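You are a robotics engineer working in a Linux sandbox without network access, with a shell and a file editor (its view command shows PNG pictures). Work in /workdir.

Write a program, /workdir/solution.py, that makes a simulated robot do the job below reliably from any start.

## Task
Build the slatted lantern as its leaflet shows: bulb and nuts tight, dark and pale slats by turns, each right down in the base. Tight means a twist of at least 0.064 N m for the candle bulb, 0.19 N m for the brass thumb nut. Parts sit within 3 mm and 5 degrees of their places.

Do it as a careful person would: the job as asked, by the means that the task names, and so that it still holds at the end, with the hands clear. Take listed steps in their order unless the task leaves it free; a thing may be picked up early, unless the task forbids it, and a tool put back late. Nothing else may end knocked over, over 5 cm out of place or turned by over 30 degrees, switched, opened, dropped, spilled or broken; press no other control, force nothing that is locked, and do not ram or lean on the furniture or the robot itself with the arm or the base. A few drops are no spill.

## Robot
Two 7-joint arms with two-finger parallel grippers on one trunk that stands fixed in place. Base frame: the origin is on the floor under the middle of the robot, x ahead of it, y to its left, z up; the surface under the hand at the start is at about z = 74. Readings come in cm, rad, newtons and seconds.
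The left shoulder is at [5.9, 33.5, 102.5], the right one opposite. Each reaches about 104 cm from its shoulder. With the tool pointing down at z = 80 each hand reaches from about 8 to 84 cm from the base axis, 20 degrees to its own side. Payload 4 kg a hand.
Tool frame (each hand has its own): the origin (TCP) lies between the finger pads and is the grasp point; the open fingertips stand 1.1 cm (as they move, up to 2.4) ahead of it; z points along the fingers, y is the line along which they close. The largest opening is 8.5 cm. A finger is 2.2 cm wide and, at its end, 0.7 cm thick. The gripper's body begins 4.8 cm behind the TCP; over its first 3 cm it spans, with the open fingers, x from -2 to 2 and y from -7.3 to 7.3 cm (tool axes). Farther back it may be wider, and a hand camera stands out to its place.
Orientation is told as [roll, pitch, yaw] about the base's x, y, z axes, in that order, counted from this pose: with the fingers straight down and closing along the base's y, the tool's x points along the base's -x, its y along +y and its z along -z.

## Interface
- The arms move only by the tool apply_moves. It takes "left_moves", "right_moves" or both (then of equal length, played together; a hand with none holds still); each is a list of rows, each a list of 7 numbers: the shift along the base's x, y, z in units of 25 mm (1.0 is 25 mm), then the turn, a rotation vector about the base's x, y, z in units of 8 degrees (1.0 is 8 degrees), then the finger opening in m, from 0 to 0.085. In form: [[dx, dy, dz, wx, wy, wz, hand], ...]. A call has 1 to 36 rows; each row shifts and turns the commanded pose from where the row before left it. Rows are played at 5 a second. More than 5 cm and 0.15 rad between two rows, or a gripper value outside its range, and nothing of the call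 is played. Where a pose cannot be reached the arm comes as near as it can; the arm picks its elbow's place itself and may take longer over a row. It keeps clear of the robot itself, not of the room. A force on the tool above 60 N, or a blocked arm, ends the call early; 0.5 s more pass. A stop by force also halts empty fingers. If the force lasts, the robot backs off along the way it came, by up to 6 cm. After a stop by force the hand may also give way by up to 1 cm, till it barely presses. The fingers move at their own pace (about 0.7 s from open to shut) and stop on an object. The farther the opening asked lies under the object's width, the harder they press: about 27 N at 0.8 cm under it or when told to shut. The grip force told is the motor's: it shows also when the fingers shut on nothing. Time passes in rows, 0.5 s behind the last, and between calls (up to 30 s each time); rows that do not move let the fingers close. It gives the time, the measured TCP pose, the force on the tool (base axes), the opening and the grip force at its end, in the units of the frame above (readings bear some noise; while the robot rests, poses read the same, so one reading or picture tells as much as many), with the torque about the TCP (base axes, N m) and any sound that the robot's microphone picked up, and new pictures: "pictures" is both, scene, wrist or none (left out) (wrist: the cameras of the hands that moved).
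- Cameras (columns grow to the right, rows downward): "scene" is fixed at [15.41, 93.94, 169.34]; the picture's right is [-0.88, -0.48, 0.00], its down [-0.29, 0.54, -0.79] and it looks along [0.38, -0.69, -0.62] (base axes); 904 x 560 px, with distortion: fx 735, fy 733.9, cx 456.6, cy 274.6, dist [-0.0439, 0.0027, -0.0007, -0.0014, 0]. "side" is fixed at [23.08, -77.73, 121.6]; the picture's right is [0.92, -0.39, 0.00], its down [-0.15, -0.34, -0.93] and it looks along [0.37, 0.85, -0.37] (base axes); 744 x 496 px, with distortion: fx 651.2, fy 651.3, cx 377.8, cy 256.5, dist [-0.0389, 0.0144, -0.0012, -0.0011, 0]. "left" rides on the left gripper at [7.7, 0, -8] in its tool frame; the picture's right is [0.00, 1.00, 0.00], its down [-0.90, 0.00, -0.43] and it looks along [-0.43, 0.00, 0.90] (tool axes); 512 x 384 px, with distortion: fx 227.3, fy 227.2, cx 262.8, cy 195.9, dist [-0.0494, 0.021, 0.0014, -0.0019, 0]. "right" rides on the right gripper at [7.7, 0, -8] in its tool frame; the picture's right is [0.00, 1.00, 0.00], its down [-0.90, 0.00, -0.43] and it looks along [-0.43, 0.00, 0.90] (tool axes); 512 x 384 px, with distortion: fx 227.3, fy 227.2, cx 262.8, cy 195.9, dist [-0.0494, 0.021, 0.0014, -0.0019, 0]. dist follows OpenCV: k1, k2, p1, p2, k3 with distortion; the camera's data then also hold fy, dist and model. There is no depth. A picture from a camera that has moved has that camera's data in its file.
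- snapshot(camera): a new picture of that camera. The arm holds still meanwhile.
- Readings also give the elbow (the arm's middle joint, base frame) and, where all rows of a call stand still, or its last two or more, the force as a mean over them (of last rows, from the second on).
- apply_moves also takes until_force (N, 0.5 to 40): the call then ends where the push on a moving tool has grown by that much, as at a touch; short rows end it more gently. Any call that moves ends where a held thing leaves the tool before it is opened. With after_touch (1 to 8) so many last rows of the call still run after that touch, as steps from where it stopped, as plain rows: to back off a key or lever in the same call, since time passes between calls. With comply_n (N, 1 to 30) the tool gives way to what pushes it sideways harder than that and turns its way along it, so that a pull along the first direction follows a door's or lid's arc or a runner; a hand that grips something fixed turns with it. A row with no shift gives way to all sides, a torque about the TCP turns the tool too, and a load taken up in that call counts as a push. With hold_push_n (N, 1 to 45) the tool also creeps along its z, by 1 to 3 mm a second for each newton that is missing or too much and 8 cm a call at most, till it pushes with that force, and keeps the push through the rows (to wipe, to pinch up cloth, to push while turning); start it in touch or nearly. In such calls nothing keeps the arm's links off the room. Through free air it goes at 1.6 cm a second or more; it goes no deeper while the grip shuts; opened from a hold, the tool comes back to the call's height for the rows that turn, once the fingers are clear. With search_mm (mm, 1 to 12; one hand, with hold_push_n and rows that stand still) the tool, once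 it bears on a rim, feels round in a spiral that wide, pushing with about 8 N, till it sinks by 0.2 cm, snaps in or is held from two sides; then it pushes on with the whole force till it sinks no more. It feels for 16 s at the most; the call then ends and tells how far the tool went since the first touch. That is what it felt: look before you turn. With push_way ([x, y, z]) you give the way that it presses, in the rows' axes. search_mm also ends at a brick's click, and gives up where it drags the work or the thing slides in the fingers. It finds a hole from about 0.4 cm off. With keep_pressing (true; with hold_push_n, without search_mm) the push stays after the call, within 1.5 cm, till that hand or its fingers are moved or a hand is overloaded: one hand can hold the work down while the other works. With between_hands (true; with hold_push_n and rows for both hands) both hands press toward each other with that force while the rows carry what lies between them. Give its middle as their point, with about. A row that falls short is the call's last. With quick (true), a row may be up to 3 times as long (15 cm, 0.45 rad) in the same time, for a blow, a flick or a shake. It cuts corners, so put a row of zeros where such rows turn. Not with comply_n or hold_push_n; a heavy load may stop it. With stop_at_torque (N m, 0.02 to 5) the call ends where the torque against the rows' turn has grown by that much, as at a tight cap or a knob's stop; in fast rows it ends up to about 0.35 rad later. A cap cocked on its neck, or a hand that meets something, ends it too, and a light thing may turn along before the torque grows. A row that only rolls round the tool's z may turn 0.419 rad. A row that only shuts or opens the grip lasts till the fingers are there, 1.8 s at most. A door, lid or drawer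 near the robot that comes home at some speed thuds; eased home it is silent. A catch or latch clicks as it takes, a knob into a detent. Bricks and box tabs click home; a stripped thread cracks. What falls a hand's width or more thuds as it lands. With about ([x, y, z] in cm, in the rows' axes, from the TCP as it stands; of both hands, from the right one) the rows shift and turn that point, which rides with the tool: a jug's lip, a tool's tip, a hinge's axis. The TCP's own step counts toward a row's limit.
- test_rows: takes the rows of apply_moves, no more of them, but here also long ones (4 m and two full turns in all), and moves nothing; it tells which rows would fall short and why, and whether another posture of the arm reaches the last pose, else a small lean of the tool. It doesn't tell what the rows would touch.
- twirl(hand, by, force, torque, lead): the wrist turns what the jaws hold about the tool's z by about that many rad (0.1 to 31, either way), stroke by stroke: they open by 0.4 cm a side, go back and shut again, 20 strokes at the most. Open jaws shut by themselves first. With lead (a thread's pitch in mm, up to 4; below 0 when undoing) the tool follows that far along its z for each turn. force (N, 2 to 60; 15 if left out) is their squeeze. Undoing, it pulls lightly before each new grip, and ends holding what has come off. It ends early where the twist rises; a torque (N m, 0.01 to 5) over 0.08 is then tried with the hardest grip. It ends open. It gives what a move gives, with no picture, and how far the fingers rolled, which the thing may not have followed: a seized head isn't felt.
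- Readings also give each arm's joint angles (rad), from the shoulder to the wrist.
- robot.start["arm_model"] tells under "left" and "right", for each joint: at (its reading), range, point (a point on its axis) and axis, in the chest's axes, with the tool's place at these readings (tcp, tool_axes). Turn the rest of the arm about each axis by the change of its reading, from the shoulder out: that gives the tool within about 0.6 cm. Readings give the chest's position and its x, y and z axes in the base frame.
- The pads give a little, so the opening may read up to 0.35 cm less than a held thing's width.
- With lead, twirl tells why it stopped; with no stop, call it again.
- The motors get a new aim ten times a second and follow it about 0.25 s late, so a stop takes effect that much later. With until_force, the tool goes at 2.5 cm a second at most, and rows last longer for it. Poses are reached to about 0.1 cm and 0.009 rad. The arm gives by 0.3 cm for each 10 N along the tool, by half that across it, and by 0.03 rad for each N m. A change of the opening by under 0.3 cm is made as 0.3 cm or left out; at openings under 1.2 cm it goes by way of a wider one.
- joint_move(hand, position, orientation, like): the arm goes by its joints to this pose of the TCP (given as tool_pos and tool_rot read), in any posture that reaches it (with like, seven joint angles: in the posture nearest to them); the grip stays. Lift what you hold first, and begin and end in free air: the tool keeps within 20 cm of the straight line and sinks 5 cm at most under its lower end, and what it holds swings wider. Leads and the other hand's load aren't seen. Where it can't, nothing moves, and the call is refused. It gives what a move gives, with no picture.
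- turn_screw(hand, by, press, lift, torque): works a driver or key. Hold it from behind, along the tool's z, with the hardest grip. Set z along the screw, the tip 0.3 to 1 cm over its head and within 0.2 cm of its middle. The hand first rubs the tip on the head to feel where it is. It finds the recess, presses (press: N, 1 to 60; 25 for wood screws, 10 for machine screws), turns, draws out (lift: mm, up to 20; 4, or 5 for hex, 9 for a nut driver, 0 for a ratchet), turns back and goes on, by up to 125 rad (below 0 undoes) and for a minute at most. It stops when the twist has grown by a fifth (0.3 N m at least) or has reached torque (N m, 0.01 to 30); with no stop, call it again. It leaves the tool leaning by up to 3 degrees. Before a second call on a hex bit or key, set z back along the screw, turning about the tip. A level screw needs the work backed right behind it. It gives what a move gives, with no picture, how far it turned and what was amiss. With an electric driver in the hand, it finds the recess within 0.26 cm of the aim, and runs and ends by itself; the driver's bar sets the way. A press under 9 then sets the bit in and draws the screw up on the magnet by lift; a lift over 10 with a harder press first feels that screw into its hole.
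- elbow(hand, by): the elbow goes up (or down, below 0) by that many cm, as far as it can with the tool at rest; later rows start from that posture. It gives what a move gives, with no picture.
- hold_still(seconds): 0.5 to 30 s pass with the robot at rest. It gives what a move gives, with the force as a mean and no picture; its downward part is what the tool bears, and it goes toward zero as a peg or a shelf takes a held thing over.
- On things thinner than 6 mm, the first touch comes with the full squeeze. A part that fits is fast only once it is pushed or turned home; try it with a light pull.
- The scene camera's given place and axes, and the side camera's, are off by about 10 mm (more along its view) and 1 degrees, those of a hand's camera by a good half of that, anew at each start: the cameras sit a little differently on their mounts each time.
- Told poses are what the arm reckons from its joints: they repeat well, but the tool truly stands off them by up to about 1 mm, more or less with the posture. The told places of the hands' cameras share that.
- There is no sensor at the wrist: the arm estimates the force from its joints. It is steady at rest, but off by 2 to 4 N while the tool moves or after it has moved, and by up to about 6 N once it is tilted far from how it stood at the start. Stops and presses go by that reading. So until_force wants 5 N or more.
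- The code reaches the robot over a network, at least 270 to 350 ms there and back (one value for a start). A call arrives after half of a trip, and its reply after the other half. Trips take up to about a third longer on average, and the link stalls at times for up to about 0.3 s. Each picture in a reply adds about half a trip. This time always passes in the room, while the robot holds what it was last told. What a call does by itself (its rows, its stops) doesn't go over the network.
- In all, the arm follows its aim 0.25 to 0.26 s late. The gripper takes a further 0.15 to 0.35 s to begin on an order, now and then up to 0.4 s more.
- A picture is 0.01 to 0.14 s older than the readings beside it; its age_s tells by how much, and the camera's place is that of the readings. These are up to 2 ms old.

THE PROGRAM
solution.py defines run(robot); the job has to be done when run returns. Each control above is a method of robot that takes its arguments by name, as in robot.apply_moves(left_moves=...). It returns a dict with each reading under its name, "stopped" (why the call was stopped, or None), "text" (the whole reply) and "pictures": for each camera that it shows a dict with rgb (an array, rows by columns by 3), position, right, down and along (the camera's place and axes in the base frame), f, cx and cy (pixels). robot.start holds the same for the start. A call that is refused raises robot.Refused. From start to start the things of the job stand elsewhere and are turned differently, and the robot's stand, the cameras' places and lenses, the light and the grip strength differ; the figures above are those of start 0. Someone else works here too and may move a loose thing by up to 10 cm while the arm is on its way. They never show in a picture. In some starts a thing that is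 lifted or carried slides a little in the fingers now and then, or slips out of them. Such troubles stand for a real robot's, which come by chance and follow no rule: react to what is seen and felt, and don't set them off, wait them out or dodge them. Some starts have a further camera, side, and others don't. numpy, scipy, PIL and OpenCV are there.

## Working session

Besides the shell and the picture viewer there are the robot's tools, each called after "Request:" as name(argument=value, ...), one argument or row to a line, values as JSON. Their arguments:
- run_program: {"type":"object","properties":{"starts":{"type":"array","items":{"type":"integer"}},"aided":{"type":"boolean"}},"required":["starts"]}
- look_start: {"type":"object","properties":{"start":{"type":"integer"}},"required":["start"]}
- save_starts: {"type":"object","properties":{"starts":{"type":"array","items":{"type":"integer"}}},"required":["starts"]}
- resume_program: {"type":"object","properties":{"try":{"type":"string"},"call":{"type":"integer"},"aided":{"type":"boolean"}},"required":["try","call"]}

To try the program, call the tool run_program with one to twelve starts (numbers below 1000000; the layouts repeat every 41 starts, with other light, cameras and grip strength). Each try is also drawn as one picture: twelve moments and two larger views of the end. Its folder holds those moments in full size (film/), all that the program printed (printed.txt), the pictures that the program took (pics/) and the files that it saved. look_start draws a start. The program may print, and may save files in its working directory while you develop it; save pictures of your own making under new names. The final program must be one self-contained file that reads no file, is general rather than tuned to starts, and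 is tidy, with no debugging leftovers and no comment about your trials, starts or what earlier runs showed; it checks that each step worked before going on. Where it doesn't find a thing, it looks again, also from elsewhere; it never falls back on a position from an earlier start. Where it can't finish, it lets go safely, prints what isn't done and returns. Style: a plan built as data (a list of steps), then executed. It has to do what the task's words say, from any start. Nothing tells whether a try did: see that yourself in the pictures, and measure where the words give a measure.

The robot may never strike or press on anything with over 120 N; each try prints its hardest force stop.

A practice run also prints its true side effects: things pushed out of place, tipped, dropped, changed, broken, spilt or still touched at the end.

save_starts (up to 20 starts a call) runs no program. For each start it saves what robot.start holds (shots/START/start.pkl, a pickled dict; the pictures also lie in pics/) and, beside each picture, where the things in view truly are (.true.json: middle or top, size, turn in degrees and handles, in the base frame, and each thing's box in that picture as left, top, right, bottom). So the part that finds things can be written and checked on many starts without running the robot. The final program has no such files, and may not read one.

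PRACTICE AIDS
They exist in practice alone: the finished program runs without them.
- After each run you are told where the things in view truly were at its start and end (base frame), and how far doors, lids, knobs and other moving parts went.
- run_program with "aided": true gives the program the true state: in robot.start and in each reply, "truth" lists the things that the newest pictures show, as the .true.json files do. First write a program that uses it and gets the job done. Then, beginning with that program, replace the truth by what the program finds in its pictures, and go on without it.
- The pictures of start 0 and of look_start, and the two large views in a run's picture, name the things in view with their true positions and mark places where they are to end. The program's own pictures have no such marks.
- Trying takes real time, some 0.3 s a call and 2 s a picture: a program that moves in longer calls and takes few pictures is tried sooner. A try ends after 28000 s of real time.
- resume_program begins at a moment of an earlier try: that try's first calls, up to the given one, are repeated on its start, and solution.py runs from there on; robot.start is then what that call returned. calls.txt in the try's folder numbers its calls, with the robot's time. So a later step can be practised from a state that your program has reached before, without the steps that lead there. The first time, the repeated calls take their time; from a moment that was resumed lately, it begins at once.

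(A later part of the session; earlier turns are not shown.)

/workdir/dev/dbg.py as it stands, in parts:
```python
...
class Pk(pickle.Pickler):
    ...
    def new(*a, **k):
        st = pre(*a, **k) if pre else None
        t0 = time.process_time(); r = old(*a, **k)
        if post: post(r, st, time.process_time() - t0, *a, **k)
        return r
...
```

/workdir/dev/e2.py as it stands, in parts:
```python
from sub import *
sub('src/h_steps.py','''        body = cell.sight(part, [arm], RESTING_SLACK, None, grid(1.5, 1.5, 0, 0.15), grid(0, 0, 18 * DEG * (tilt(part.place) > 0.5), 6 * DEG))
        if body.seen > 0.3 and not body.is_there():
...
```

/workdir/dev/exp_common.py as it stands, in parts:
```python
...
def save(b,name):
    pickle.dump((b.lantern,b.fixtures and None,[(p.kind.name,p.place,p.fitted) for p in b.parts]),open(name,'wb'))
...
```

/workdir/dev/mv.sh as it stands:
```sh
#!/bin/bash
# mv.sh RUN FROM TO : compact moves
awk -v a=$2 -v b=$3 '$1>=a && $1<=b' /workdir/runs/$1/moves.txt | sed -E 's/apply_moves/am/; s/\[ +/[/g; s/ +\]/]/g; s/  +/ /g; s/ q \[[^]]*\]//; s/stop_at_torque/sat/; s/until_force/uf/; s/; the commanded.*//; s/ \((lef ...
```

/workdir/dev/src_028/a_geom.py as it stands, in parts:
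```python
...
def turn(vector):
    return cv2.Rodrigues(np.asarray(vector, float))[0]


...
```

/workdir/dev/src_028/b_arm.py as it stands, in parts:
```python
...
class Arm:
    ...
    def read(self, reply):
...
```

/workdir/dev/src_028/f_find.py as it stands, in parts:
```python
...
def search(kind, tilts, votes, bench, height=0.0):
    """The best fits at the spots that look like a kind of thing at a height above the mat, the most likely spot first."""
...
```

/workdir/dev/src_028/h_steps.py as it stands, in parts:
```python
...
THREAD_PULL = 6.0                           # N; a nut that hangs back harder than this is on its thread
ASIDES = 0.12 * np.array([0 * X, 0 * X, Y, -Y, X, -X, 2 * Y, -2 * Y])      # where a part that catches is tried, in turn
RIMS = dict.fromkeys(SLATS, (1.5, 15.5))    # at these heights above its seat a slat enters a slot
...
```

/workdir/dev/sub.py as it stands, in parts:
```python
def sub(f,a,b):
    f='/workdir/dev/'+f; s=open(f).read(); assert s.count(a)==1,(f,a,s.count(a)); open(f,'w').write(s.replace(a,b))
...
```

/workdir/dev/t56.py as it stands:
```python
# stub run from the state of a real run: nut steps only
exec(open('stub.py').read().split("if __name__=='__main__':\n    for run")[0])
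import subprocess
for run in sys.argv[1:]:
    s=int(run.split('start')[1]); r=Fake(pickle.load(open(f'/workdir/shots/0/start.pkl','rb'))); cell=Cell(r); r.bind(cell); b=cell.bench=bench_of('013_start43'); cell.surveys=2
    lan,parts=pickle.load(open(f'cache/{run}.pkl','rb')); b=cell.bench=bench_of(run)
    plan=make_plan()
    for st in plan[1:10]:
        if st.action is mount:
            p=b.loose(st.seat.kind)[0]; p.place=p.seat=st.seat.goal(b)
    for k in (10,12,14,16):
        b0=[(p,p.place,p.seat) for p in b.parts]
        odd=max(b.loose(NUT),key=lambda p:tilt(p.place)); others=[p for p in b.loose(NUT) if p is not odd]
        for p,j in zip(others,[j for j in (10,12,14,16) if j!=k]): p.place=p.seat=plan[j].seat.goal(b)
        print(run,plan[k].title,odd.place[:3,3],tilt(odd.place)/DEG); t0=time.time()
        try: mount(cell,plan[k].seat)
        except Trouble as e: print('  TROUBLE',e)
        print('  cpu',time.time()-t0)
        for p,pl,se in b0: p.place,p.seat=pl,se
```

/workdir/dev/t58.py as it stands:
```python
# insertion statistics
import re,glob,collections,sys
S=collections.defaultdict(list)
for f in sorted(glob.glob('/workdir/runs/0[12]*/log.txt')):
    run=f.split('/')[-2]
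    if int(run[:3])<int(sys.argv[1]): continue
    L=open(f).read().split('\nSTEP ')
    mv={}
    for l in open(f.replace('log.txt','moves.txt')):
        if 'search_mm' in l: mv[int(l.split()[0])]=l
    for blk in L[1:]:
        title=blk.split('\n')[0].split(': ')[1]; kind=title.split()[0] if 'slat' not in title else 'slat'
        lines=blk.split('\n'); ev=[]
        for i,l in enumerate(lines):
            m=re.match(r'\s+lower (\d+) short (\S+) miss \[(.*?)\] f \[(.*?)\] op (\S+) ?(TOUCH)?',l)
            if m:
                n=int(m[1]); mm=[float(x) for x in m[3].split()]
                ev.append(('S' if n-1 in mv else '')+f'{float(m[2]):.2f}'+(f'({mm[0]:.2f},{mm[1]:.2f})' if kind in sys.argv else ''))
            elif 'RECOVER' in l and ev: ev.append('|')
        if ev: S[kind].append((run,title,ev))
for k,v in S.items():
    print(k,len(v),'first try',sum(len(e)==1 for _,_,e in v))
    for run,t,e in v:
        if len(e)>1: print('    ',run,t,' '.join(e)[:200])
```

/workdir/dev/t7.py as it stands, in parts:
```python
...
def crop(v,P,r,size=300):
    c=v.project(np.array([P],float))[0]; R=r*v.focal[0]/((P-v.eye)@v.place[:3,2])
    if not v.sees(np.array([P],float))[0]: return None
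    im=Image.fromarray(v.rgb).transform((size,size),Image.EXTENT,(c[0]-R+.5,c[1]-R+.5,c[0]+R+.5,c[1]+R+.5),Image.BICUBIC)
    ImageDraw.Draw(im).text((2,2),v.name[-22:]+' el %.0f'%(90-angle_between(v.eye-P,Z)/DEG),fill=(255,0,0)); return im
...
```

View /workdir/runs/028_start261/film.png

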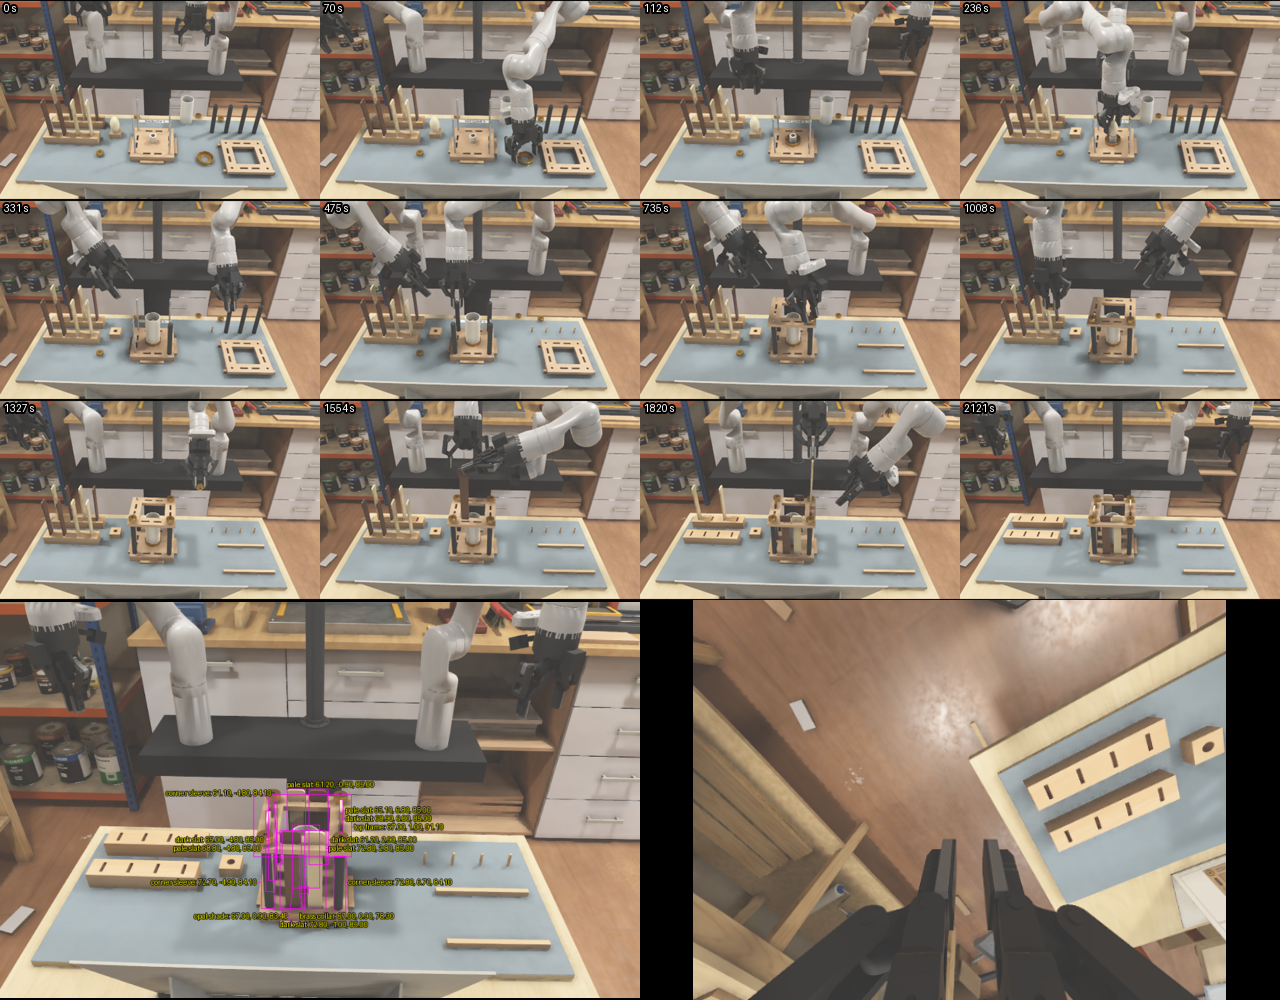

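```bash
cd /workdir/dev; python t58.py 28; python t56.py 2>&1 | tail -20;  ./lg 028_start261 24 25 | cut -c1-170
```

```text
collar 4 first try 3
     028_start113 collar over the socket 2.97 S0.05
bulb 4 first try 4
shade 4 first try 4
sleeve 16 first try 9
     028_start108 sleeve onto the far left rod 14.18 S0.13
     028_start108 sleeve onto the near left rod 14.10 S0.11
     028_start111 sleeve onto the near left rod 14.96 14.93 S14.04 S0.02
     028_start113 sleeve onto the far right rod 14.06 S0.09
     028_start113 sleeve onto the near left rod 14.07 S0.04
     028_start113 sleeve onto the near right rod 14.05 S0.06
     028_start261 sleeve onto the far right rod 14.10 S0.09
frame 4 first try 3
     028_start113 frame onto the rods 1.06 S0.03
nut 16 first try 8
     028_start111 nut onto the far right rod 0.38 0.40 S0.06
     028_start111 nut onto the near left rod 0.39 0.39 S-0.00
     028_start111 nut onto the near right rod 0.29 0.05
     028_start113 nut onto the far right rod 0.37 0.04
     028_start113 nut onto the near left rod 0.09 0.04
     028_start261 nut onto the far left rod 0.17 0.15 S-0.28
     028_start261 nut onto the far right rod 0.68 0.10
     028_start261 nut onto the near right rod 0.16 | 0.36 0.09 S0.24
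slat 32 first try 31
     028_start261 pale slat into the right side 0.03 1.32 1.34 1.31 1.26 1.22 1.00 2.32 | 0.74
STEP 24 call 730 t=1840.9 real 3832: pale slat into the right side
 pick 730 right [55.44 -25.94 94.34] yaw 0 lean 25 open 2.3 cost 0.94
 sight 732 r pale slat: [56.01 -26.59 75.68] ax [0.1 2.6] hd -179.9 moved [-0.01 -0.05 0.] 0.8deg merit 0.68 seen 0.82
 sight 738 r pale slat: [69.09 -4.78 95.14] ax [-0.8 0.3] hd 0.0 moved [0.09 0.14 0.01] 0.3deg merit 0.76 seen 1.00
 watch 738 [67.8 16.52 98.92] yaw -105 lean 35
 sight 741 lr pale slat: [68.88 -4.62 91.86] ax [-0.3 -0.3] hd 0.1 moved [-0.17 -0.03 -0.33] 0.5deg merit 0.70 seen 1.47 | frame off [-0.01 -0. 0.03] -0.9
 steer 742 x1 miss [-0.03 0.03 -0.03] ax [0.09 -0.27] tool [67.95 -4.98 111.07] yaw 0 lean 25
 lower 744 short 0.03 miss [0.05 0.07] f [1.5 2.8 3.5] op 0.53 
 sight 746 lr pale slat: [71.35 -4.79 77.06] ax [-7.5 -0.] hd 0.5 moved [2.4 -0.09 0.97] 6.9deg merit 0.27 seen 0.59 | frame off [-0.03 0. 0.02] -1.1
 sight 749 lr pale slat: [68.74 -4.85 92.22] ax [-0.1 -0.] hd 0.1 moved [-2.35 -0.02 0.3] 7.1deg merit 0.74 seen 1.45 | frame off [-0. -0.01 0.02] -0.8
 steer 749 x0 miss [-0.06 -0.04 0.05] ax [0.31 0.12] tool [67.92 -4.95 109.91] yaw -0 lean 25
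 lower 751 short 1.32 miss [0.05 -0.09] f [-1. 1.4 0.2] op 0.53 TOUCH
 sight 753 lr pale slat: [68.72 -4.93 77.25] ax [0.3 0.5] hd 0.6 moved [-0.24 -0.07 -0.14] 0.9deg merit 0.26 seen 0.60 | frame off [-0.01 -0. 0.02] -0.9
 sight 756 lr pale slat: [68.73 -4.9 92.17] ax [-0.2 -0.1] hd 0.3 moved [0.33 0.05 0.02] 1.2deg merit 0.74 seen 1.45 | frame off [-0.01 -0.02 0.01] -0.8
 steer 758 x2 miss [0.06 0.04 -0.01] ax [-0.11 -0.06] tool [67.95 -4.81 109.96] yaw -0 lean 25
 lower 760 short 1.34 miss [0.07 0.12] f [-0.4 0.4 -0.3] op 0.53 TOUCH
 sight 762 lr pale slat: [68.79 -4.65 77.29] ax [-0.1 -0.3] hd -0.1 moved [-0.19 0. -0.12] 0.6deg merit 0.35 seen 0.61 | frame off [-0.01 0.01 0.02] -0.8
 sight 765 lr pale slat: [68.86 -4.79 92.17] ax [-0.5 0.3] hd 0.4 moved [0.21 -0.24 0.02] 0.9deg merit 0.73 seen 1.45 | frame off [-0. -0.01 0.02] -0.7
 steer 767 x2 miss [0.06 -0.06 0.03] ax [-0.21 0.38] tool [67.97 -4.98 110.09] yaw -0 lean 25
 lower 769 short 1.31 miss [0.04 -0.15] f [-0.3 2.3 0.2] op 0.53 TOUCH
 sight 771 lr pale slat: [68.77 -4.73 77.23] ax [-0.2 -0.1] hd -0.8 moved [-0.18 0.19 -0.15] 1.0deg merit 0.47 seen 0.60 | frame off [-0.02 0.01 0.02] -0.8
 sight 774 lr pale slat: [68.77 -4.76 92.22] ax [-0.3 -0.4] hd 0.7 moved [0.1 -0.04 0.07] 0.6deg merit 0.73 seen 1.46 | frame off [-0.02 -0.02 0.01] -0.9
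 steer 776 x2 miss [-0.06 -0.03 -0.04] ax [0.2 -0.01] tool [68.02 -4.99 110.1] yaw -0 lean 25
 lower 778 short 1.26 miss [0.05 0.05] f [0. 1.7 0.4] op 0.53 TOUCH
 sight 780 lr pale slat: [68.76 -4.57 77.24] ax [0.2 -0.7] hd -0.3 moved [-0.2 0.14 -0.08] 0.7deg merit 0.42 seen 0.60 | frame off [-0.01 -0.01 0.02] -0.9
 sight 783 lr pale slat: [68.76 -4.77 92.23] ax [0.1 -0.1] hd 0.4 moved [0.12 -0.27 -0.04] 0.9deg merit 0.71 seen 1.42 | frame off [-0.01 -0.01 0.01] -0.8
 steer 784 x1 miss [0.04 0.01 -0.1] ax [0. 0.13] tool [67.83 -4.93 110.15] yaw -0 lean 26
 lower 786 short 1.22 miss [0.01 -0.11] f [-0.5 1.6 1.] op 0.53 TOUCH
 sight 788 lr pale slat: [68.81 -4.64 77.17] ax [-0.3 -0.5] hd -0.6 moved [-0.11 0.24 -0.12] 0.8deg merit 0.55 seen 0.59 | frame off [-0.01 -0. 0.02] -0.9
 sight 791 lr pale slat: [68.76 -4.78 91.89] ax [-0.5 -0.2] hd 0.5 moved [0.17 -0.21 -0.22] 0.7deg merit 0.70 seen 1.47 | frame off [-0.02 -0.01 0.02] -0.8
 steer 792 x1 miss [0.02 -0.03 0.15] ax [-0.2 0.] tool [67.82 -4.76 110.73] yaw -0 lean 26
 lower 794 short 1.00 miss [0.01 -0.] f [-0.6 -0.1 -0.1] op 0.53 TOUCH
 sight 796 lr pale slat: [68.76 -4.66 77.15] ax [-0.2 -0.2] hd -0.6 moved [-0.16 0.11 0.09] 0.7deg merit 0.58 seen 0.60 | frame off [-0.02 0. 0.01] -0.8
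 sight 799 lr pale slat: [68.88 -4.73 92.19] ax [-0.5 0.2] hd 0.4 moved [0.22 -0.26 -0.09] 0.9deg merit 0.71 seen 1.42 | frame off [-0.01 -0.01 0.01] -0.7
 steer 802 x3 miss [0.05 0.01 0.08] ax [-0.21 0.08] tool [67.85 -5.17 110.66] yaw -0 lean 26
 sight 804 lr pale slat: [68.83 -4.85 92.05] ax [-0.3 -0.8] hd 0.5 moved [-0.03 0.18 -0.19] 0.9deg merit 0.71 seen 1.47 | frame off [0. -0. 0.02] -0.7
 steer 805 x1 miss [0.03 0.03 -0.11] ax [-0.02 0.] tool [67.88 -5.11 110.67] yaw -0 lean 26
 lower 807 short 2.32 miss [-0.09 -0.13] f [-0.3 4.3 1.4] op 0.53 TOUCH
 sight 809 lr pale slat: [69.02 -4.95 78.45] ax [-1.2 0.1] hd 0.8 moved [0.21 -0.06 0.06] 1.2deg merit 0.56 seen 0.81 | frame off [-0.01 0.01 0.01] -0.8
pale slat into the right side: the pale slat does not go into its place
 RECOVER 810
 sight 815 r pale slat: [68.48 -4.48 95.21] ax [1.2 -0.9] hd 0.3 moved [-0.5 0.31 0.01] 1.8deg merit 0.72 seen 0.97
 watch 816 [68.38 5.48 99.1] yaw -90 lean 35
 sight 819 lr pale slat: [68.69 -4.55 92.14] ax [0.2 -0.7] hd 0.0 moved [0.25 -0.09 -0.13] 0.9deg merit 0.74 seen 1.47 | frame off [0. -0.05 0.02] -0.7
 steer 823 x4 miss [0.01 -0.02 0.11] ax [-0.17 0.16] tool [67.92 -5.06 110.96] yaw -0 lean 26
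 sight 825 lr pale slat: [68.77 -4.73 92.37] ax [-0.2 -0.9] hd -0.2 moved [-0.07 0.14 0.09] 0.8deg merit 0.76 seen 1.49 | frame off [-0.01 -0.06 0.02] -0.6
 steer 827 x2 miss [0.03 -0. -0.02] ax [0.2 -0.17] tool [68.04 -5.05 110.74] yaw 0 lean 26
 lower 829 short 0.74 miss [0.06 -0.01] f [0.7 2.9 0.4] op 0.49 TOUCH
 sight 831 lr pale slat: [68.88 -4.65 76.84] ax [-0.2 -0.6] hd -0.2 moved [-0.08 0.12 0.03] 0.3deg merit 0.30 seen 0.59 | frame off [-0.01 -0.04 0.02] -0.7
 sight 835 lr pale slat: [68.83 -4.72 76.13] ax [0.1 -0.4] hd -0.4 moved [-0.07 0.05 0.06] 0.6deg merit 0.14 seen 0.69 | frame off [-0.01 -0.06 0.02] -0.6
STEP 25 call 835 t=2050.8 real 4458: pale slat into the near side
```

```bash
cd /workdir/dev; python t58.py 15 | sed -n '/^slat/,$p'; W=210 ./mv.sh 028_start261 742 760 | grep -v snap
```

```text
slat 138 first try 119
     016_start12 dark slat into the right side 0.22 0.30 S0.35 | 0.32 0.32
     016_start12 pale slat into the far side 0.41 0.45 S0.21
     016_start13 dark slat into the left side 1.49 -0.00
     016_start13 pale slat into the far side 0.31 0.35 S-0.06 |
     016_start13 pale slat into the right side 0.16 0.76 S0.50 0.55 S0.21 |
     016_start9 pale slat into the far side 0.32 0.32 S0.32 0.32 S0.30 | 0.30 0.30 S0.30 0.42 S0.21 0.30 S0.03 | |
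     018_start18 pale slat into the right side 2.08 0.14
     020_start121 pale slat into the far side 14.69 14.70 14.53 14.75 14.70 14.67 14.62 14.58 12.67 | 15.31 15.27 15.31 15.27 1.90 S1.77 S1.70 S1.60 1.55 | 1.97 2.46 S1.67 1.42 S1.30 1.84 S0.63 |
     020_start121 pale slat into the right side 0.77 -0.11
     021_start125 dark slat into the right side 1.36 0.17
     021_start125 pale slat into the far side 15.24 15.60 15.65 15.01 15.73 15.09 15.06 | 15.66 15.04 14.97 15.70 15.75 0.88
     021_start125 pale slat into the near side 1.51 -0.08
     021_start83 pale slat into the right side 14.68 -0.26
     022_start166 dark slat into the near side 1.55 1.57 1.53 1.40 0.20
     022_start166 pale slat into the right side 1.27 1.34 0.24
     023_start101 pale slat into the left side 1.52 -0.16
     023_start101 pale slat into the right side 0.50 1.04 2.18 0.74
     023_start106 pale slat into the left side 1.15 1.30 -0.17
     028_start261 pale slat into the right side 0.03 1.32 1.34 1.31 1.26 1.22 1.00 2.32 | 0.74
742 t=1860.5 am r 1 [67.95 -4.98 111.07] yaw 0 lean 25 f [-1.9 2.1 -0.1] tq [-0.36 -0.17 -0.38] op 0.53 sq 23.6 
743 t=1866.3 am r 24 {'uf': 8} [67.98 -4.97 103.87] yaw -0 lean 25 f [-1.2 1.4 1.0] tq [-0.3 0.02 -0.21] op 0.49 sq 23.8 
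744 t=1872.2 am r 24 {'uf': 8} [68.05 -4.9 95.03] yaw -0 lean 26 f [1.5 2.8 3.5] tq [-0.28 -0.25 -0.2] op 0.53 sq 23.4 
747 t=1876.0 am r 8 [67.92 -4.95 109.91] yaw -0 lean 25 f [-1.2 2.2 -0.7] tq [-0.36 -0.14 -0.42] op 0.53 sq 23.5 
750 t=1883.2 am r 24 {'uf': 8} [67.97 -4.94 102.43] yaw 0 lean 25 f [0.1 0.7 -0.6] tq [-0.21 -0.07 -0.13] op 0.53 sq 23.3 
751 t=1888.8 am r 24 {'uf': 8} [68.05 -4.91 95.07] yaw 0 lean 26 f [-1.0 1.4 0.2] tq [-0.17 -0.3 -0.23] op 0.53 sq 23.3 stopped in row 23: the force on the tool changed by as much as was asked
754 t=1892.6 am r 8 [67.91 -4.98 109.97] yaw 0 lean 25 f [0.2 1.6 -0.9] tq [-0.2 -0.15 -0.48] op 0.53 sq 23.9 
757 t=1894.9 am r 1 [68.01 -4.8 109.93] yaw 0 lean 25 f [-1.7 1.0 -0.7] tq [-0.26 -0.11 -0.38] op 0.53 sq 23.2 
758 t=1896.0 am r 1 [67.95 -4.81 109.96] yaw -0 lean 25 f [-1.9 0.5 -1.0] tq [-0.31 -0.22 -0.35] op 0.53 sq 23.4 
759 t=1901.8 am r 24 {'uf': 8} [67.94 -4.83 102.6] yaw -0 lean 25 f [0.0 1.2 -1.0] tq [-0.43 -0.08 -0.3] op 0.53 sq 23.3 
760 t=1907.5 am r 24 {'uf': 8} [68.04 -4.87 95.2] yaw -0 lean 26 f [-0.4 0.4 -0.3] tq [-0.41 -0.19 -0.46] op 0.53 sq 23.5 stopped in row 23: the force on the tool changed by as much as was asked
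```

```bash
cd /workdir/dev; W=150 ./mv.sh 028_start261 761 835 | grep "uf" | grep -v " 10[0-9]\.[0-9]*\] yaw"; echo; for r in 022_start166 023_start106 023_start101 018_start18; do echo == $r; grep -n "pale slat into the \(right\|left\)" /workdir/runs/$r/log.txt | head; done; ./lg 022_start166 24 25 | cut -c1-170;  ./lg 023_start106 23 24 | cut -c1-170
```

```text
769 t=1925.8 am r 23 {'uf': 8} [67.99 -4.9 95.27] yaw -0 lean 26 f [-0.3 2.3 0.2] tq [-0.16 -0.23 -0.43] op 0.53 sq 22.9 stopped in row 22: the force 
778 t=1944.7 am r 24 {'uf': 8} [68.08 -4.97 95.29] yaw -0 lean 26 f [0.0 1.7 0.4] tq [-0.37 -0.05 -0.09] op 0.53 sq 23.1 stopped in row 23: the force 
786 t=1963.0 am r 25 {'uf': 8} [67.95 -4.97 95.37] yaw -0 lean 26 f [-0.5 1.6 1.0] tq [-0.33 -0.31 -0.29] op 0.53 sq 24.0 stopped in row 24: the force
794 t=1981.0 am r 24 {'uf': 8} [67.93 -4.89 95.48] yaw -0 lean 26 f [-0.6 -0.1 -0.1] tq [-0.33 -0.27 -0.25] op 0.53 sq 23.2 stopped in row 23: the for
807 t=2001.4 am r 25 {'uf': 8} [67.8 -5.04 97.] yaw -0 lean 26 f [-0.3 4.3 1.4] tq [-0.27 -0.17 -0.32] op 0.53 sq 23.9 stopped in row 15: the force on
829 t=2046.8 am r 24 {'uf': 8} [68.06 -4.95 95.4] yaw -0 lean 26 f [0.7 2.9 0.4] tq [-0.05 -0.07 -0.15] op 0.49 sq 23.6 stopped in row 24: the force o

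== 022_start166
283:STEP 23 call 784 t=1977.1 real 4863: pale slat into the left side
293:STEP 24 call 807 t=2032.1 real 4964: pale slat into the right side
== 023_start106
310:STEP 23 call 803 t=1902.1 real 4056: pale slat into the left side
328:STEP 24 call 850 t=2002.5 real 4343: pale slat into the right side
== 023_start101
300:STEP 23 call 782 t=2073.3 real 4227: pale slat into the left side
314:STEP 24 call 817 t=2151.7 real 4428: pale slat into the right side
== 018_start18
136:STEP 0 call 253 t=515.0: pale slat into the left side
140:pale slat into the left side the pale slat was dropped
173:STEP 0 call 324 t=636.7: pale slat into the right side
STEP 24 call 807 t=2032.1 real 4964: pale slat into the right side
 pick 807 right [55.48 -21.35 94.25] yaw 0 lean 24 open 2.3 cost 1.06
 sight 809 r pale slat: [56.19 -21.1 75.58] ax [0.9 -0.4] hd 0.4 moved [0.33 0.15 0.] 0.1deg merit 0.34 seen 0.89
 sight 815 r pale slat: [68.51 0.06 95.34] ax [0.5 -0.] hd -0.4 moved [-0.24 -0.03 -0.01] 0.8deg merit 0.72 seen 1.00
 watch 816 [68.66 15.27 101.92] yaw -90 lean 35
 sight 819 lr pale slat: [68.64 0.09 92.21] ax [-0.5 -0.1] hd -0.4 moved [-0.03 -0.03 0.01] 1.0deg merit 0.76 seen 1.66 | frame off [-0.01 0.03 0.01] -0.8
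 steer 822 x3 miss [-0.05 0.02 -0.] ax [-0.03 -0.09] tool [68.26 0.24 110.94] yaw 0 lean 25
 lower 824 short 1.27 miss [0.06 -0.02] f [1.9 -1.3 -0.4] op 0.48 TOUCH
 sight 826 lr pale slat: [68.97 -0.01 77.4] ax [-1.2 0.6] hd -0.3 moved [0.06 -0.15 -0.] 0.8deg merit 0.50 seen 0.69 | frame off [-0.03 0. 0.01] -1.0
 sight 829 lr pale slat: [68.77 0.14 92.35] ax [-0.9 0.2] hd -0.4 moved [0.04 0.08 0.12] 0.5deg merit 0.78 seen 1.66 | frame off [-0.03 0.02 0.01] -0.9
 steer 832 x3 miss [-0.05 0.06 0.12] ax [-0.03 0.04] tool [68.22 0.29 110.95] yaw -0 lean 25
 lower 834 short 1.34 miss [-0.13 -0.04] f [3.8 -0.6 -2.] op 0.48 TOUCH
 sight 836 lr pale slat: [68.74 0.13 77.47] ax [-0.4 0.1] hd -0.4 moved [0.01 0.01 0.] 0.4deg merit 0.40 seen 0.69 | frame off [-0.04 0.01 0.01] -1.0
 sight 839 lr pale slat: [68.79 0.16 92.37] ax [-0.9 0.1] hd -0.3 moved [0.24 -0. -0.02] 0.8deg merit 0.79 seen 1.66 | frame off [-0.04 0.01 0.01] -0.9
 steer 842 x3 miss [0.02 -0.03 -0.02] ax [0.21 0.51] tool [68.41 0.44 110.84] yaw -0 lean 24
 lower 844 short 0.24 miss [-0.02 -0.02] f [0.7 -4.3 6.3] op 0.48 
 sight 846 lr pale slat: [68.72 0.09 76.4] ax [-0.1 0.4] hd -0.3 moved [-0.12 -0.05 0.02] 0.4deg merit 0.13 seen 0.62 | frame off [-0.03 0.01 0.01] -0.9
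 sight 850 lr pale slat: [68.76 0.14 76.09] ax [-0.1 -0.1] hd -0.1 moved [-0.1 -0.02 -0.04] 0.4deg merit 0.14 seen 0.69 | frame off [-0.03 0.01 0.01] -0.8
STEP 25 call 850 t=2112.7 real 5208: pale slat into the near side
STEP 23 call 803 t=1902.1 real 4056: pale slat into the left side
 pick 803 right [63.75 -21.18 94.79] yaw 0 lean 35 open 2.3 cost 1.76
 sight 806 r pale slat: [65. -21.43 75.57] ax [-0.1 1.6] hd 0.5 moved [0.02 0.07 0.] 0.7deg merit 0.66 seen 0.72
 sight 813 r pale slat: [65.4 11.8 95.21] ax [-0.4 0.4] hd -179.4 moved [0.18 -0.06 0.03] 0.7deg merit 0.68 seen 1.00
 watch 814 [67.89 21.49 99.07] yaw -105 lean 35
 sight 817 lr pale slat: [64.96 11.86 91.91] ax [0.5 -0.2] hd -179.4 moved [-0.22 0.05 -0.27] 0.8deg merit 0.70 seen 1.65 | frame off [0.01 -0.04 0.02] -0.4
 steer 822 x5 miss [0.1 -0.05 0.] ax [0.28 -0.08] tool [64.31 11.62 111.61] yaw 0 lean 35
 lower 824 short 1.15 miss [0.1 0.09] f [0. 0.8 1.7] op 0.52 TOUCH
 sight 826 lr pale slat: [64.47 11.69 77.31] ax [2.7 -0.1] hd 178.9 moved [-0.73 -0.2 0.02] 2.6deg merit 0.68 seen 0.97 | frame off [0. -0.07 0.01] -0.4
 sight 829 lr pale slat: [65.21 11.67 92.44] ax [0.5 -0.2] hd -179.2 moved [0.61 0.27 0.14] 2.2deg merit 0.70 seen 1.64 | frame off [0.02 -0.04 0.02] -0.4
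 steer 833 x4 miss [0.05 0.05 -0.14] ax [0.29 0.05] tool [64.29 11.73 111.3] yaw 0 lean 35
 lower 835 short 1.30 miss [0.07 0.04] f [-1.3 2.3 1.4] op 0.48 TOUCH
 sight 837 lr pale slat: [64.43 11.72 77.45] ax [3. 0.1] hd -178.9 moved [-0.74 -0.12 0.02] 2.7deg merit 0.67 seen 1.02 | frame off [0. -0.06 0.01] -0.4
 sight 840 lr pale slat: [65.14 11.79 91.92] ax [0.8 -0.2] hd -179.3 moved [0.69 0.09 -0.31] 2.2deg merit 0.70 seen 1.65 | frame off [0.02 -0.04 0.03] -0.4
 steer 842 x2 miss [-0.04 -0.01 0.01] ax [0.08 -0.19] tool [64.08 11.5 111.74] yaw 0 lean 35
 lower 844 short -0.17 miss [-0.02 0.09] f [-1.6 5.1 3.3] op 0.48 
 sight 846 lr pale slat: [65.01 11.6 75.95] ax [0.6 0.2] hd 178.7 moved [-0.07 -0.29 -0.01] 1.7deg merit 0.70 seen 0.84 | frame off [0.03 -0.06 0.02] -0.4
 sight 850 lr pale slat: [65.11 11.72 76.1] ax [0.2 0.2] hd 179.8 moved [0.01 -0.09 -0.03] 0.5deg merit 0.68 seen 0.98 | frame off [0.02 -0.06 0.01] -0.4
STEP 24 call 850 t=2002.5 real 4343: pale slat into the right side
```

```bash
cd /workdir/dev; export OMP_NUM_THREADS=1; cat rs.py | sed -n 24,60p; ls /workdir/runs/028_start261/sight_7[4-6]*
```

```text
    if b is not None and 'stands' not in b.__dict__: b.stands, b.surroundings = b.surroundings[2:], b.surroundings[:2]
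    return out
def replay(run,n):
    d=load_sight(run,n); c=d['cell']; arms=[a for a in c.arms if a.side in d['arms']]; was=d['part'].place
    body=c.sight(d['part'],arms,*d['args'],**d['kw']); return c,d['part'],body,was
def sights(run): return sorted(int(f[-7:-4]) for f in glob.glob(f'/workdir/runs/{run}/sight_*.pkl'))
def prev(run,n): return max(k for k in sights(run) if k<n)
if __name__=='__main__':
    ims=[]
    for a in sys.argv[1:]:
        run,n=a.split(':'); c,part,body,was=replay(run,prev(run,int(n)))
        print(a,part.kind.name,pdesc(part.place),'merit %.2f agr %.2f seen %.2f'%(body.merit(),body.agreement,body.seen),c.robot.shown)
        for v in body.views:
            W=int(os.environ.get('W',512)); c0=v.project(carry(part.place,(0,0,float(os.environ.get('H',part.kind.height/2))))) if W<512 else v.size/2
            lo=np.round(c0-(W/2,W*3/8)).astype(int); S=int(os.environ.get('S',512)); z=S/W
            im=Image.fromarray(v.rgb).crop((*lo,lo[0]+W,lo[1]+W*3//4)).resize((S,S*3//4),Image.BICUBIC); dr=ImageDraw.Draw(im); t=Trace(part.kind,part.place,v,body.solids)
            if len(t.points):
                for p in (t.laid(part.place)[1]+.5-lo)*z: dr.rectangle([p[0]-.5,p[1]-.5,p[0]+.5,p[1]+.5],fill=(255,0,0))
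            dr.text((3,3),a,fill=(255,255,0)); ims.append(im)
    sheet(ims,'rs.png',int(os.environ.get('C',2)))
/workdir/runs/028_start261/sight_744.pkl
/workdir/runs/028_start261/sight_747.pkl
/workdir/runs/028_start261/sight_751.pkl
/workdir/runs/028_start261/sight_754.pkl
/workdir/runs/028_start261/sight_760.pkl
/workdir/runs/028_start261/sight_763.pkl
/workdir/runs/028_start261/sight_769.pkl
```

```bash
cd /workdir/dev; export OMP_NUM_THREADS=1; diff -r src src_028 && echo same; grep -m1 "survey cpu" /workdir/runs/028_start261/log.txt; W=512 S=512 C=3 python rs.py 028_start261:746 028_start261:753 028_start261:831 2>&1 | cut -c1-150
```

```text
same
    survey cpu 39 lantern [66.99  1.03 77.56] ax [0. 0.] tilt 0.0 hd 0.0
028_start261:746 pale slat [71.35 -4.79 77.06] ax [-7.5 -0. ] tilt 7.5 hd 0.5 merit 0.27 agr 0.54 seen 0.59 ['/workdir/runs/028_start261/pics/800_left
028_start261:753 pale slat [68.72 -4.93 77.25] ax [0.3 0.5] tilt 0.6 hd 0.6 merit 0.26 agr 0.50 seen 0.60 ['/workdir/runs/028_start261/pics/807_left.p
028_start261:831 pale slat [68.88 -4.65 76.84] ax [-0.2 -0.6] tilt 0.6 hd -0.2 merit 0.30 agr 0.52 seen 0.59 ['/workdir/runs/028_start261/pics/887_lef
```

View /workdir/v/rs.png

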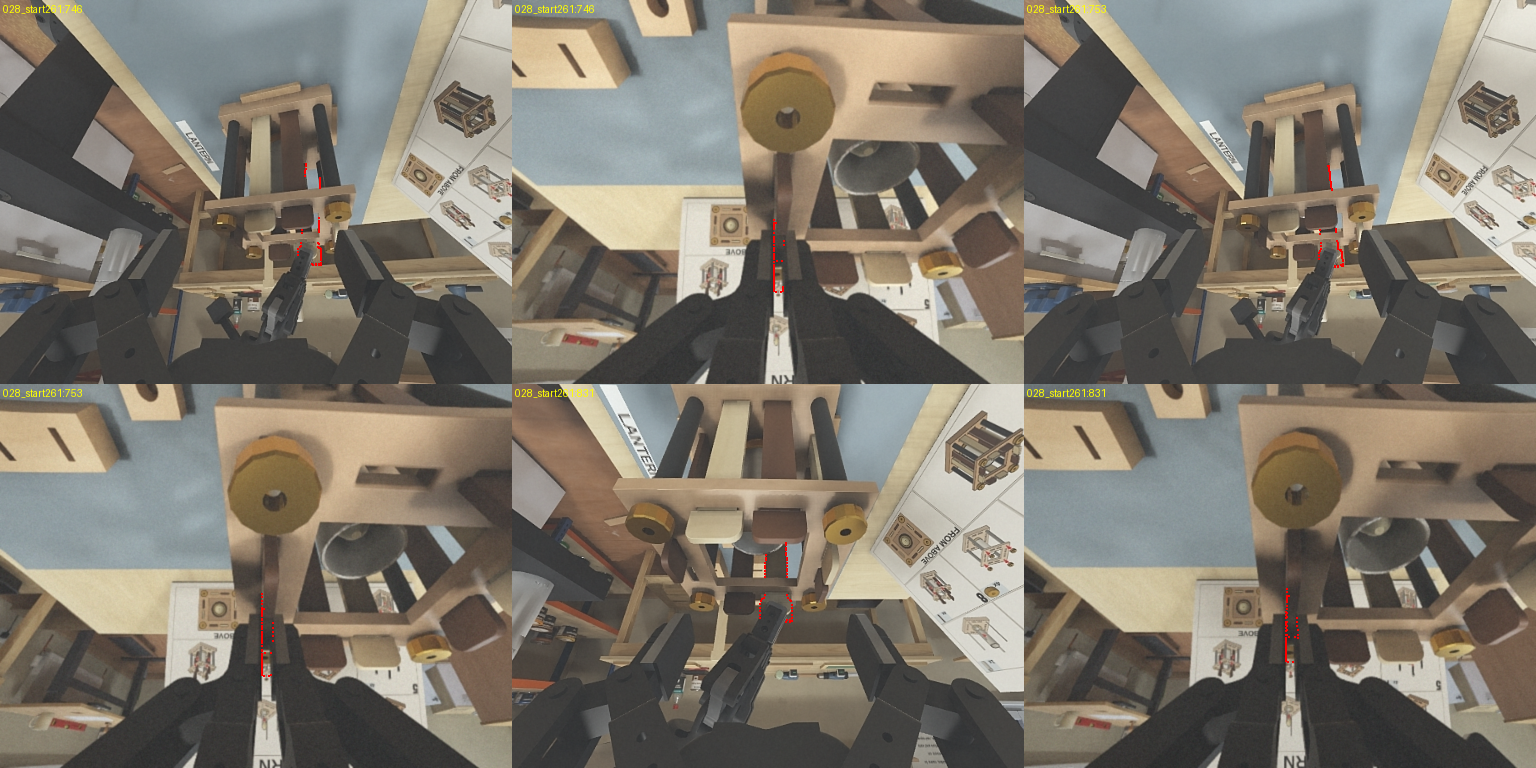

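```bash
cd /workdir/dev; export OMP_NUM_THREADS=1; H=1.5 W=70 S=420 C=4 python rs.py 023_start106:826 023_start106:837 023_start106:846 022_start166:826 2>&1 | cut -c1-120
```

```text
023_start106:826 pale slat [64.47 11.69 77.31] ax [ 2.7 -0.1] tilt 2.7 hd 178.9 merit 0.68 agr 0.68 seen 0.97 ['/workdir
023_start106:837 pale slat [64.43 11.72 77.45] ax [3.  0.1] tilt 3.0 hd -178.9 merit 0.67 agr 0.67 seen 1.02 ['/workdir/
023_start106:846 pale slat [65.01 11.6  75.95] ax [0.6 0.2] tilt 0.6 hd 178.7 merit 0.70 agr 0.70 seen 0.84 ['/workdir/r
022_start166:826 pale slat [68.97 -0.01 77.4 ] ax [-1.2  0.6] tilt 1.3 hd -0.3 merit 0.50 agr 0.61 seen 0.69 ['/workdir/
```

View /workdir/v/rs.png

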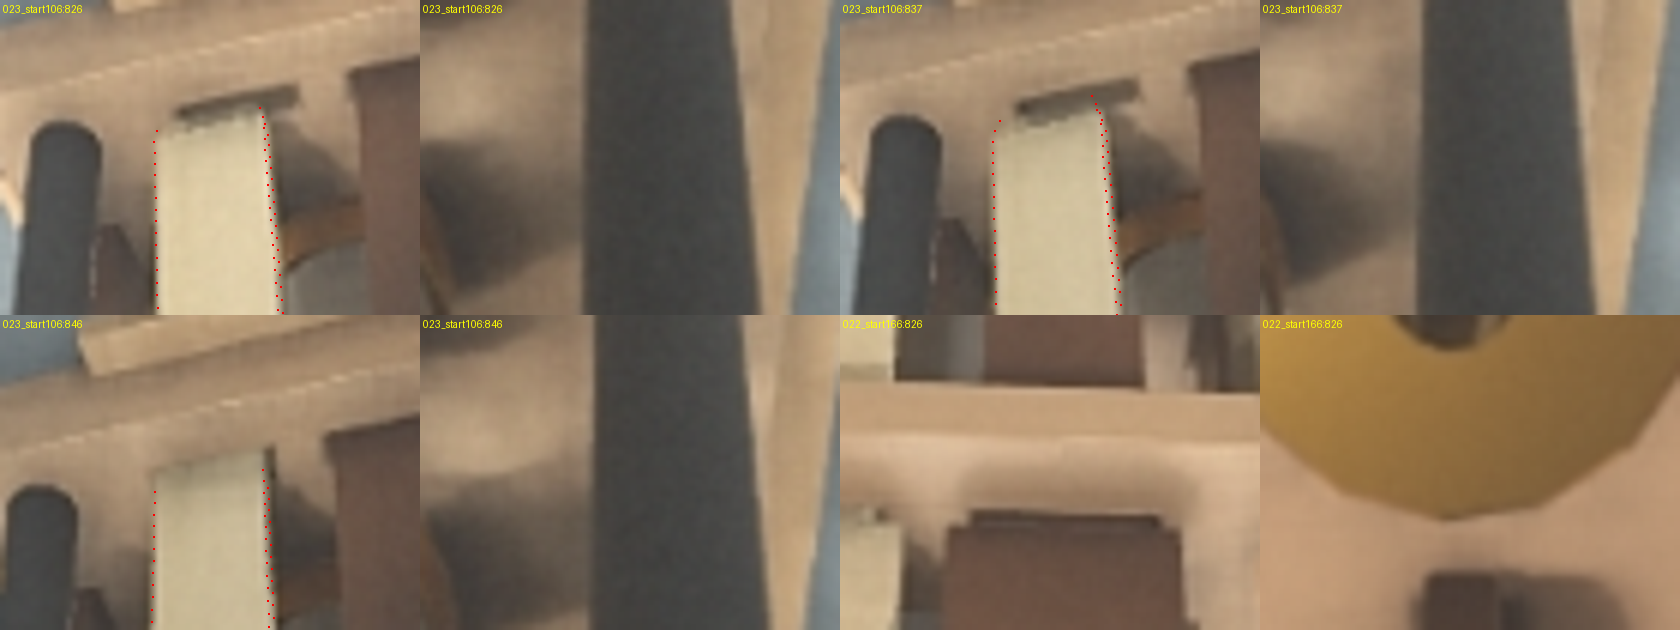

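```bash
cd /workdir/dev; python - <<'E'
exec(open('sub.py').read())
sub('src/h_steps.py',"ASIDES = 0.12 * np.array([0 * X, 0 * X, Y, -Y, X, -X, 2 * Y, -2 * Y])      # where a part that catches is tried, in turn",
"# Where a part that catches is tried, in turn.\nASIDES = 0.12 * np.array([0 * X, 0 * X, Y, -Y, X, -X, 2 * X, -2 * X, 2 * Y, -2 * Y])")
E
for r in 028_start261 028_start108 028_start111 028_start113; do echo == $r; grep -A1 "is_tight.*True" /workdir/runs/$r/log.txt | grep sight | sed -E 's/ ax .* merit/ merit/; s/ agr.*//'; grep "twirl" /workdir/runs/$r/log.txt | tail -1 | cut -c1-220; grep SOUND /workdir/runs/$r/log.txt | cut -c1-170; done; cat t56.py | head -20
python - <<'E'
from PIL import Image
import glob
ims=[]
for r in ('108','111','113'):
    fs=sorted(glob.glob(f'/workdir/runs/028_start{r}/film/*')); print(fs[-3:])
E
```

```text
== 028_start261
    sight 303 lr thumb nut: [72.8   6.83 91.54] merit 0.69
    sight 396 lr thumb nut: [72.74 -4.92 91.52] merit 0.33
    sight 450 lr thumb nut: [61.24  6.89 91.57] merit 0.35
    sight 575 lr thumb nut: [61.17 -4.7  91.55] merit 0.69
    twirl 65 fingers rolled: 0.733 | strokes: 2 | stopped: the twist at the wrist rose to the torque asked for ['stopped', 'text', 'time', 'chest position', 'chest axes', 'fingers rolled', 'strokes', 'pictures']
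== 028_start108
    sight 341 lr thumb nut: [72.87 11.73 91.38] merit 0.66
    sight 437 lr thumb nut: [72.68  0.05 91.49] merit 0.73
    sight 485 lr thumb nut: [61.26 11.81 91.45] merit 0.72
    sight 539 lr thumb nut: [61.18  0.23 91.49] merit 0.71
    twirl 82 fingers rolled: 0.035 | strokes: 2 | stopped: the twist at the wrist rose to the torque asked for ['stopped', 'text', 'time', 'chest position', 'chest axes', 'fingers rolled', 'strokes', 'pictures']
== 028_start111
    sight 419 lr thumb nut: [72.88 11.64 91.46] merit 0.73
    sight 534 lr thumb nut: [72.76  0.01 91.63] merit 0.51
    sight 596 lr thumb nut: [61.23 11.73 91.48] merit 0.49
    sight 659 lr thumb nut: [61.2   0.1  91.54] merit 0.70
    twirl 85 fingers rolled: 0.017 | strokes: 2 | stopped: the twist at the wrist rose to the torque asked for ['stopped', 'text', 'time', 'chest position', 'chest axes', 'fingers rolled', 'strokes', 'pictures']
    SOUND 148 heard: thud | stopped in row 6 (left hand): the held thing left the tool; the commanded pose is now the measured one
    SOUND 224 heard: thud | stopped in row 5 (left hand): the held thing left the tool; the commanded pose is now the measured one
== 028_start113
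    sight 361 lr thumb nut: [72.95 11.63 91.5 ] merit 0.75
    sight 474 lr thumb nut: [72.75  0.   91.52] merit 0.77
    sight 540 lr thumb nut: [61.28 11.72 91.51] merit 0.75
    sight 598 lr thumb nut: [61.21  0.17 91.59] merit 0.76
    twirl 117 fingers rolled: 0.035 | strokes: 2 | stopped: the twist at the wrist rose to the torque asked for ['stopped', 'text', 'time', 'chest position', 'chest axes', 'fingers rolled', 'strokes', 'pictures']
# stub run from the state of a real run: nut steps only
exec(open('stub.py').read().split("if __name__=='__main__':\n    for run")[0])
import subprocess
for run in sys.argv[1:]:
    s=int(run.split('start')[1]); r=Fake(pickle.load(open(f'/workdir/shots/0/start.pkl','rb'))); cell=Cell(r); r.bind(cell); b=cell.bench=bench_of('013_start43'); cell.surveys=2
    lan,parts=pickle.load(open(f'cache/{run}.pkl','rb')); b=cell.bench=bench_of(run)
    plan=make_plan()
    for st in plan[1:10]:
        if st.action is mount:
            p=b.loose(st.seat.kind)[0]; p.place=p.seat=st.seat.goal(b)
    for k in (10,12,14,16):
        b0=[(p,p.place,p.seat) for p in b.parts]
        odd=max(b.loose(NUT),key=lambda p:tilt(p.place)); others=[p for p in b.loose(NUT) if p is not odd]
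        for p,j in zip(others,[j for j in (10,12,14,16) if j!=k]): p.place=p.seat=plan[j].seat.goal(b)
        print(run,plan[k].title,odd.place[:3,3],tilt(odd.place)/DEG); t0=time.time()
        try: mount(cell,plan[k].seat)
        except Trouble as e: print('  TROUBLE',e)
        print('  cpu',time.time()-t0)
        for p,pl,se in b0: p.place,p.seat=pl,se
['/workdir/runs/028_start108/film/09_1383s.png', '/workdir/runs/028_start108/film/10_1626s.png', '/workdir/runs/028_start108/film/11_1880s.png']
['/workdir/runs/028_start111/film/09_1534s.png', '/workdir/runs/028_start111/film/10_1796s.png', '/workdir/runs/028_start111/film/11_2034s.png']
['/workdir/runs/028_start113/film/09_1475s.png', '/workdir/runs/028_start113/film/10_1723s.png', '/workdir/runs/028_start113/film/11_1988s.png']
```

```bash
cd /workdir/dev; cat > ends.py <<'E'
import sys,glob
from PIL import Image, ImageDraw
ims=[]
for d in [d for a in sys.argv[1:] for d in sorted(glob.glob(f'/workdir/runs/{a}*'))]:
    im=Image.open(sorted(glob.glob(d+'/film/*'))[-1]).convert('RGB'); w,h=im.size
    im=im.crop((int(w*.3),int(h*.36),int(w*.7),int(h*.9))); im=im.resize((480,int(480*im.size[1]/im.size[0])),Image.BICUBIC)
    ImageDraw.Draw(im).text((3,3),d.split('/')[-1],fill=(255,255,0)); ims.append(im)
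C=min(4,len(ims)); H=max(i.size[1] for i in ims); S=Image.new('RGB',(480*C,H*((len(ims)+C-1)//C)))
for k,i in enumerate(ims): S.paste(i,(480*(k%C),H*(k//C)))
S.save('/workdir/v/ends.png')
E
python ends.py 028; cat > twist.py <<'E'
# the twist that each nut bore, from the last pair of calls of is_tight
import re,sys,glob,numpy as np
v=lambda s:np.array([float(x) for x in s.replace(',',' ').split()])
for d in [d for a in sys.argv[1:] for d in sorted(glob.glob(f'/workdir/runs/{a}*'))]:
    M={int(l.split()[0]):l for l in open(d+'/moves.txt')}; out=[]
    for m in re.finditer(r'is_tight \d+-(\d+) -> True',open(d+'/log.txt').read()):
        n=int(m[1]); t=[v(re.search(r'tq \[(.*?)\]',M[k])[1])[2] for k in (n-1,n)]; out.append(round(t[0]-t[1],2))
    print(d.split('/')[-1],out)
E
python twist.py 028 023
```

```text
028_start108 [np.float64(0.32), np.float64(0.53), np.float64(0.32), np.float64(0.4)]
028_start111 [np.float64(0.34), np.float64(0.34), np.float64(0.29), np.float64(0.29)]
028_start113 [np.float64(0.37), np.float64(0.33), np.float64(0.41), np.float64(0.24)]
028_start261 [np.float64(0.32), np.float64(0.3), np.float64(0.4), np.float64(0.34)]
023_start101 [np.float64(0.37), np.float64(0.28), np.float64(0.37), np.float64(0.42)]
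023_start106 [np.float64(0.41), np.float64(0.3), np.float64(0.36), np.float64(0.37)]
023_start220 [np.float64(0.38), np.float64(0.3), np.float64(0.28)]
023_start96 [np.float64(0.25), np.float64(0.23), np.float64(0.25), np.float64(0.28)]
```

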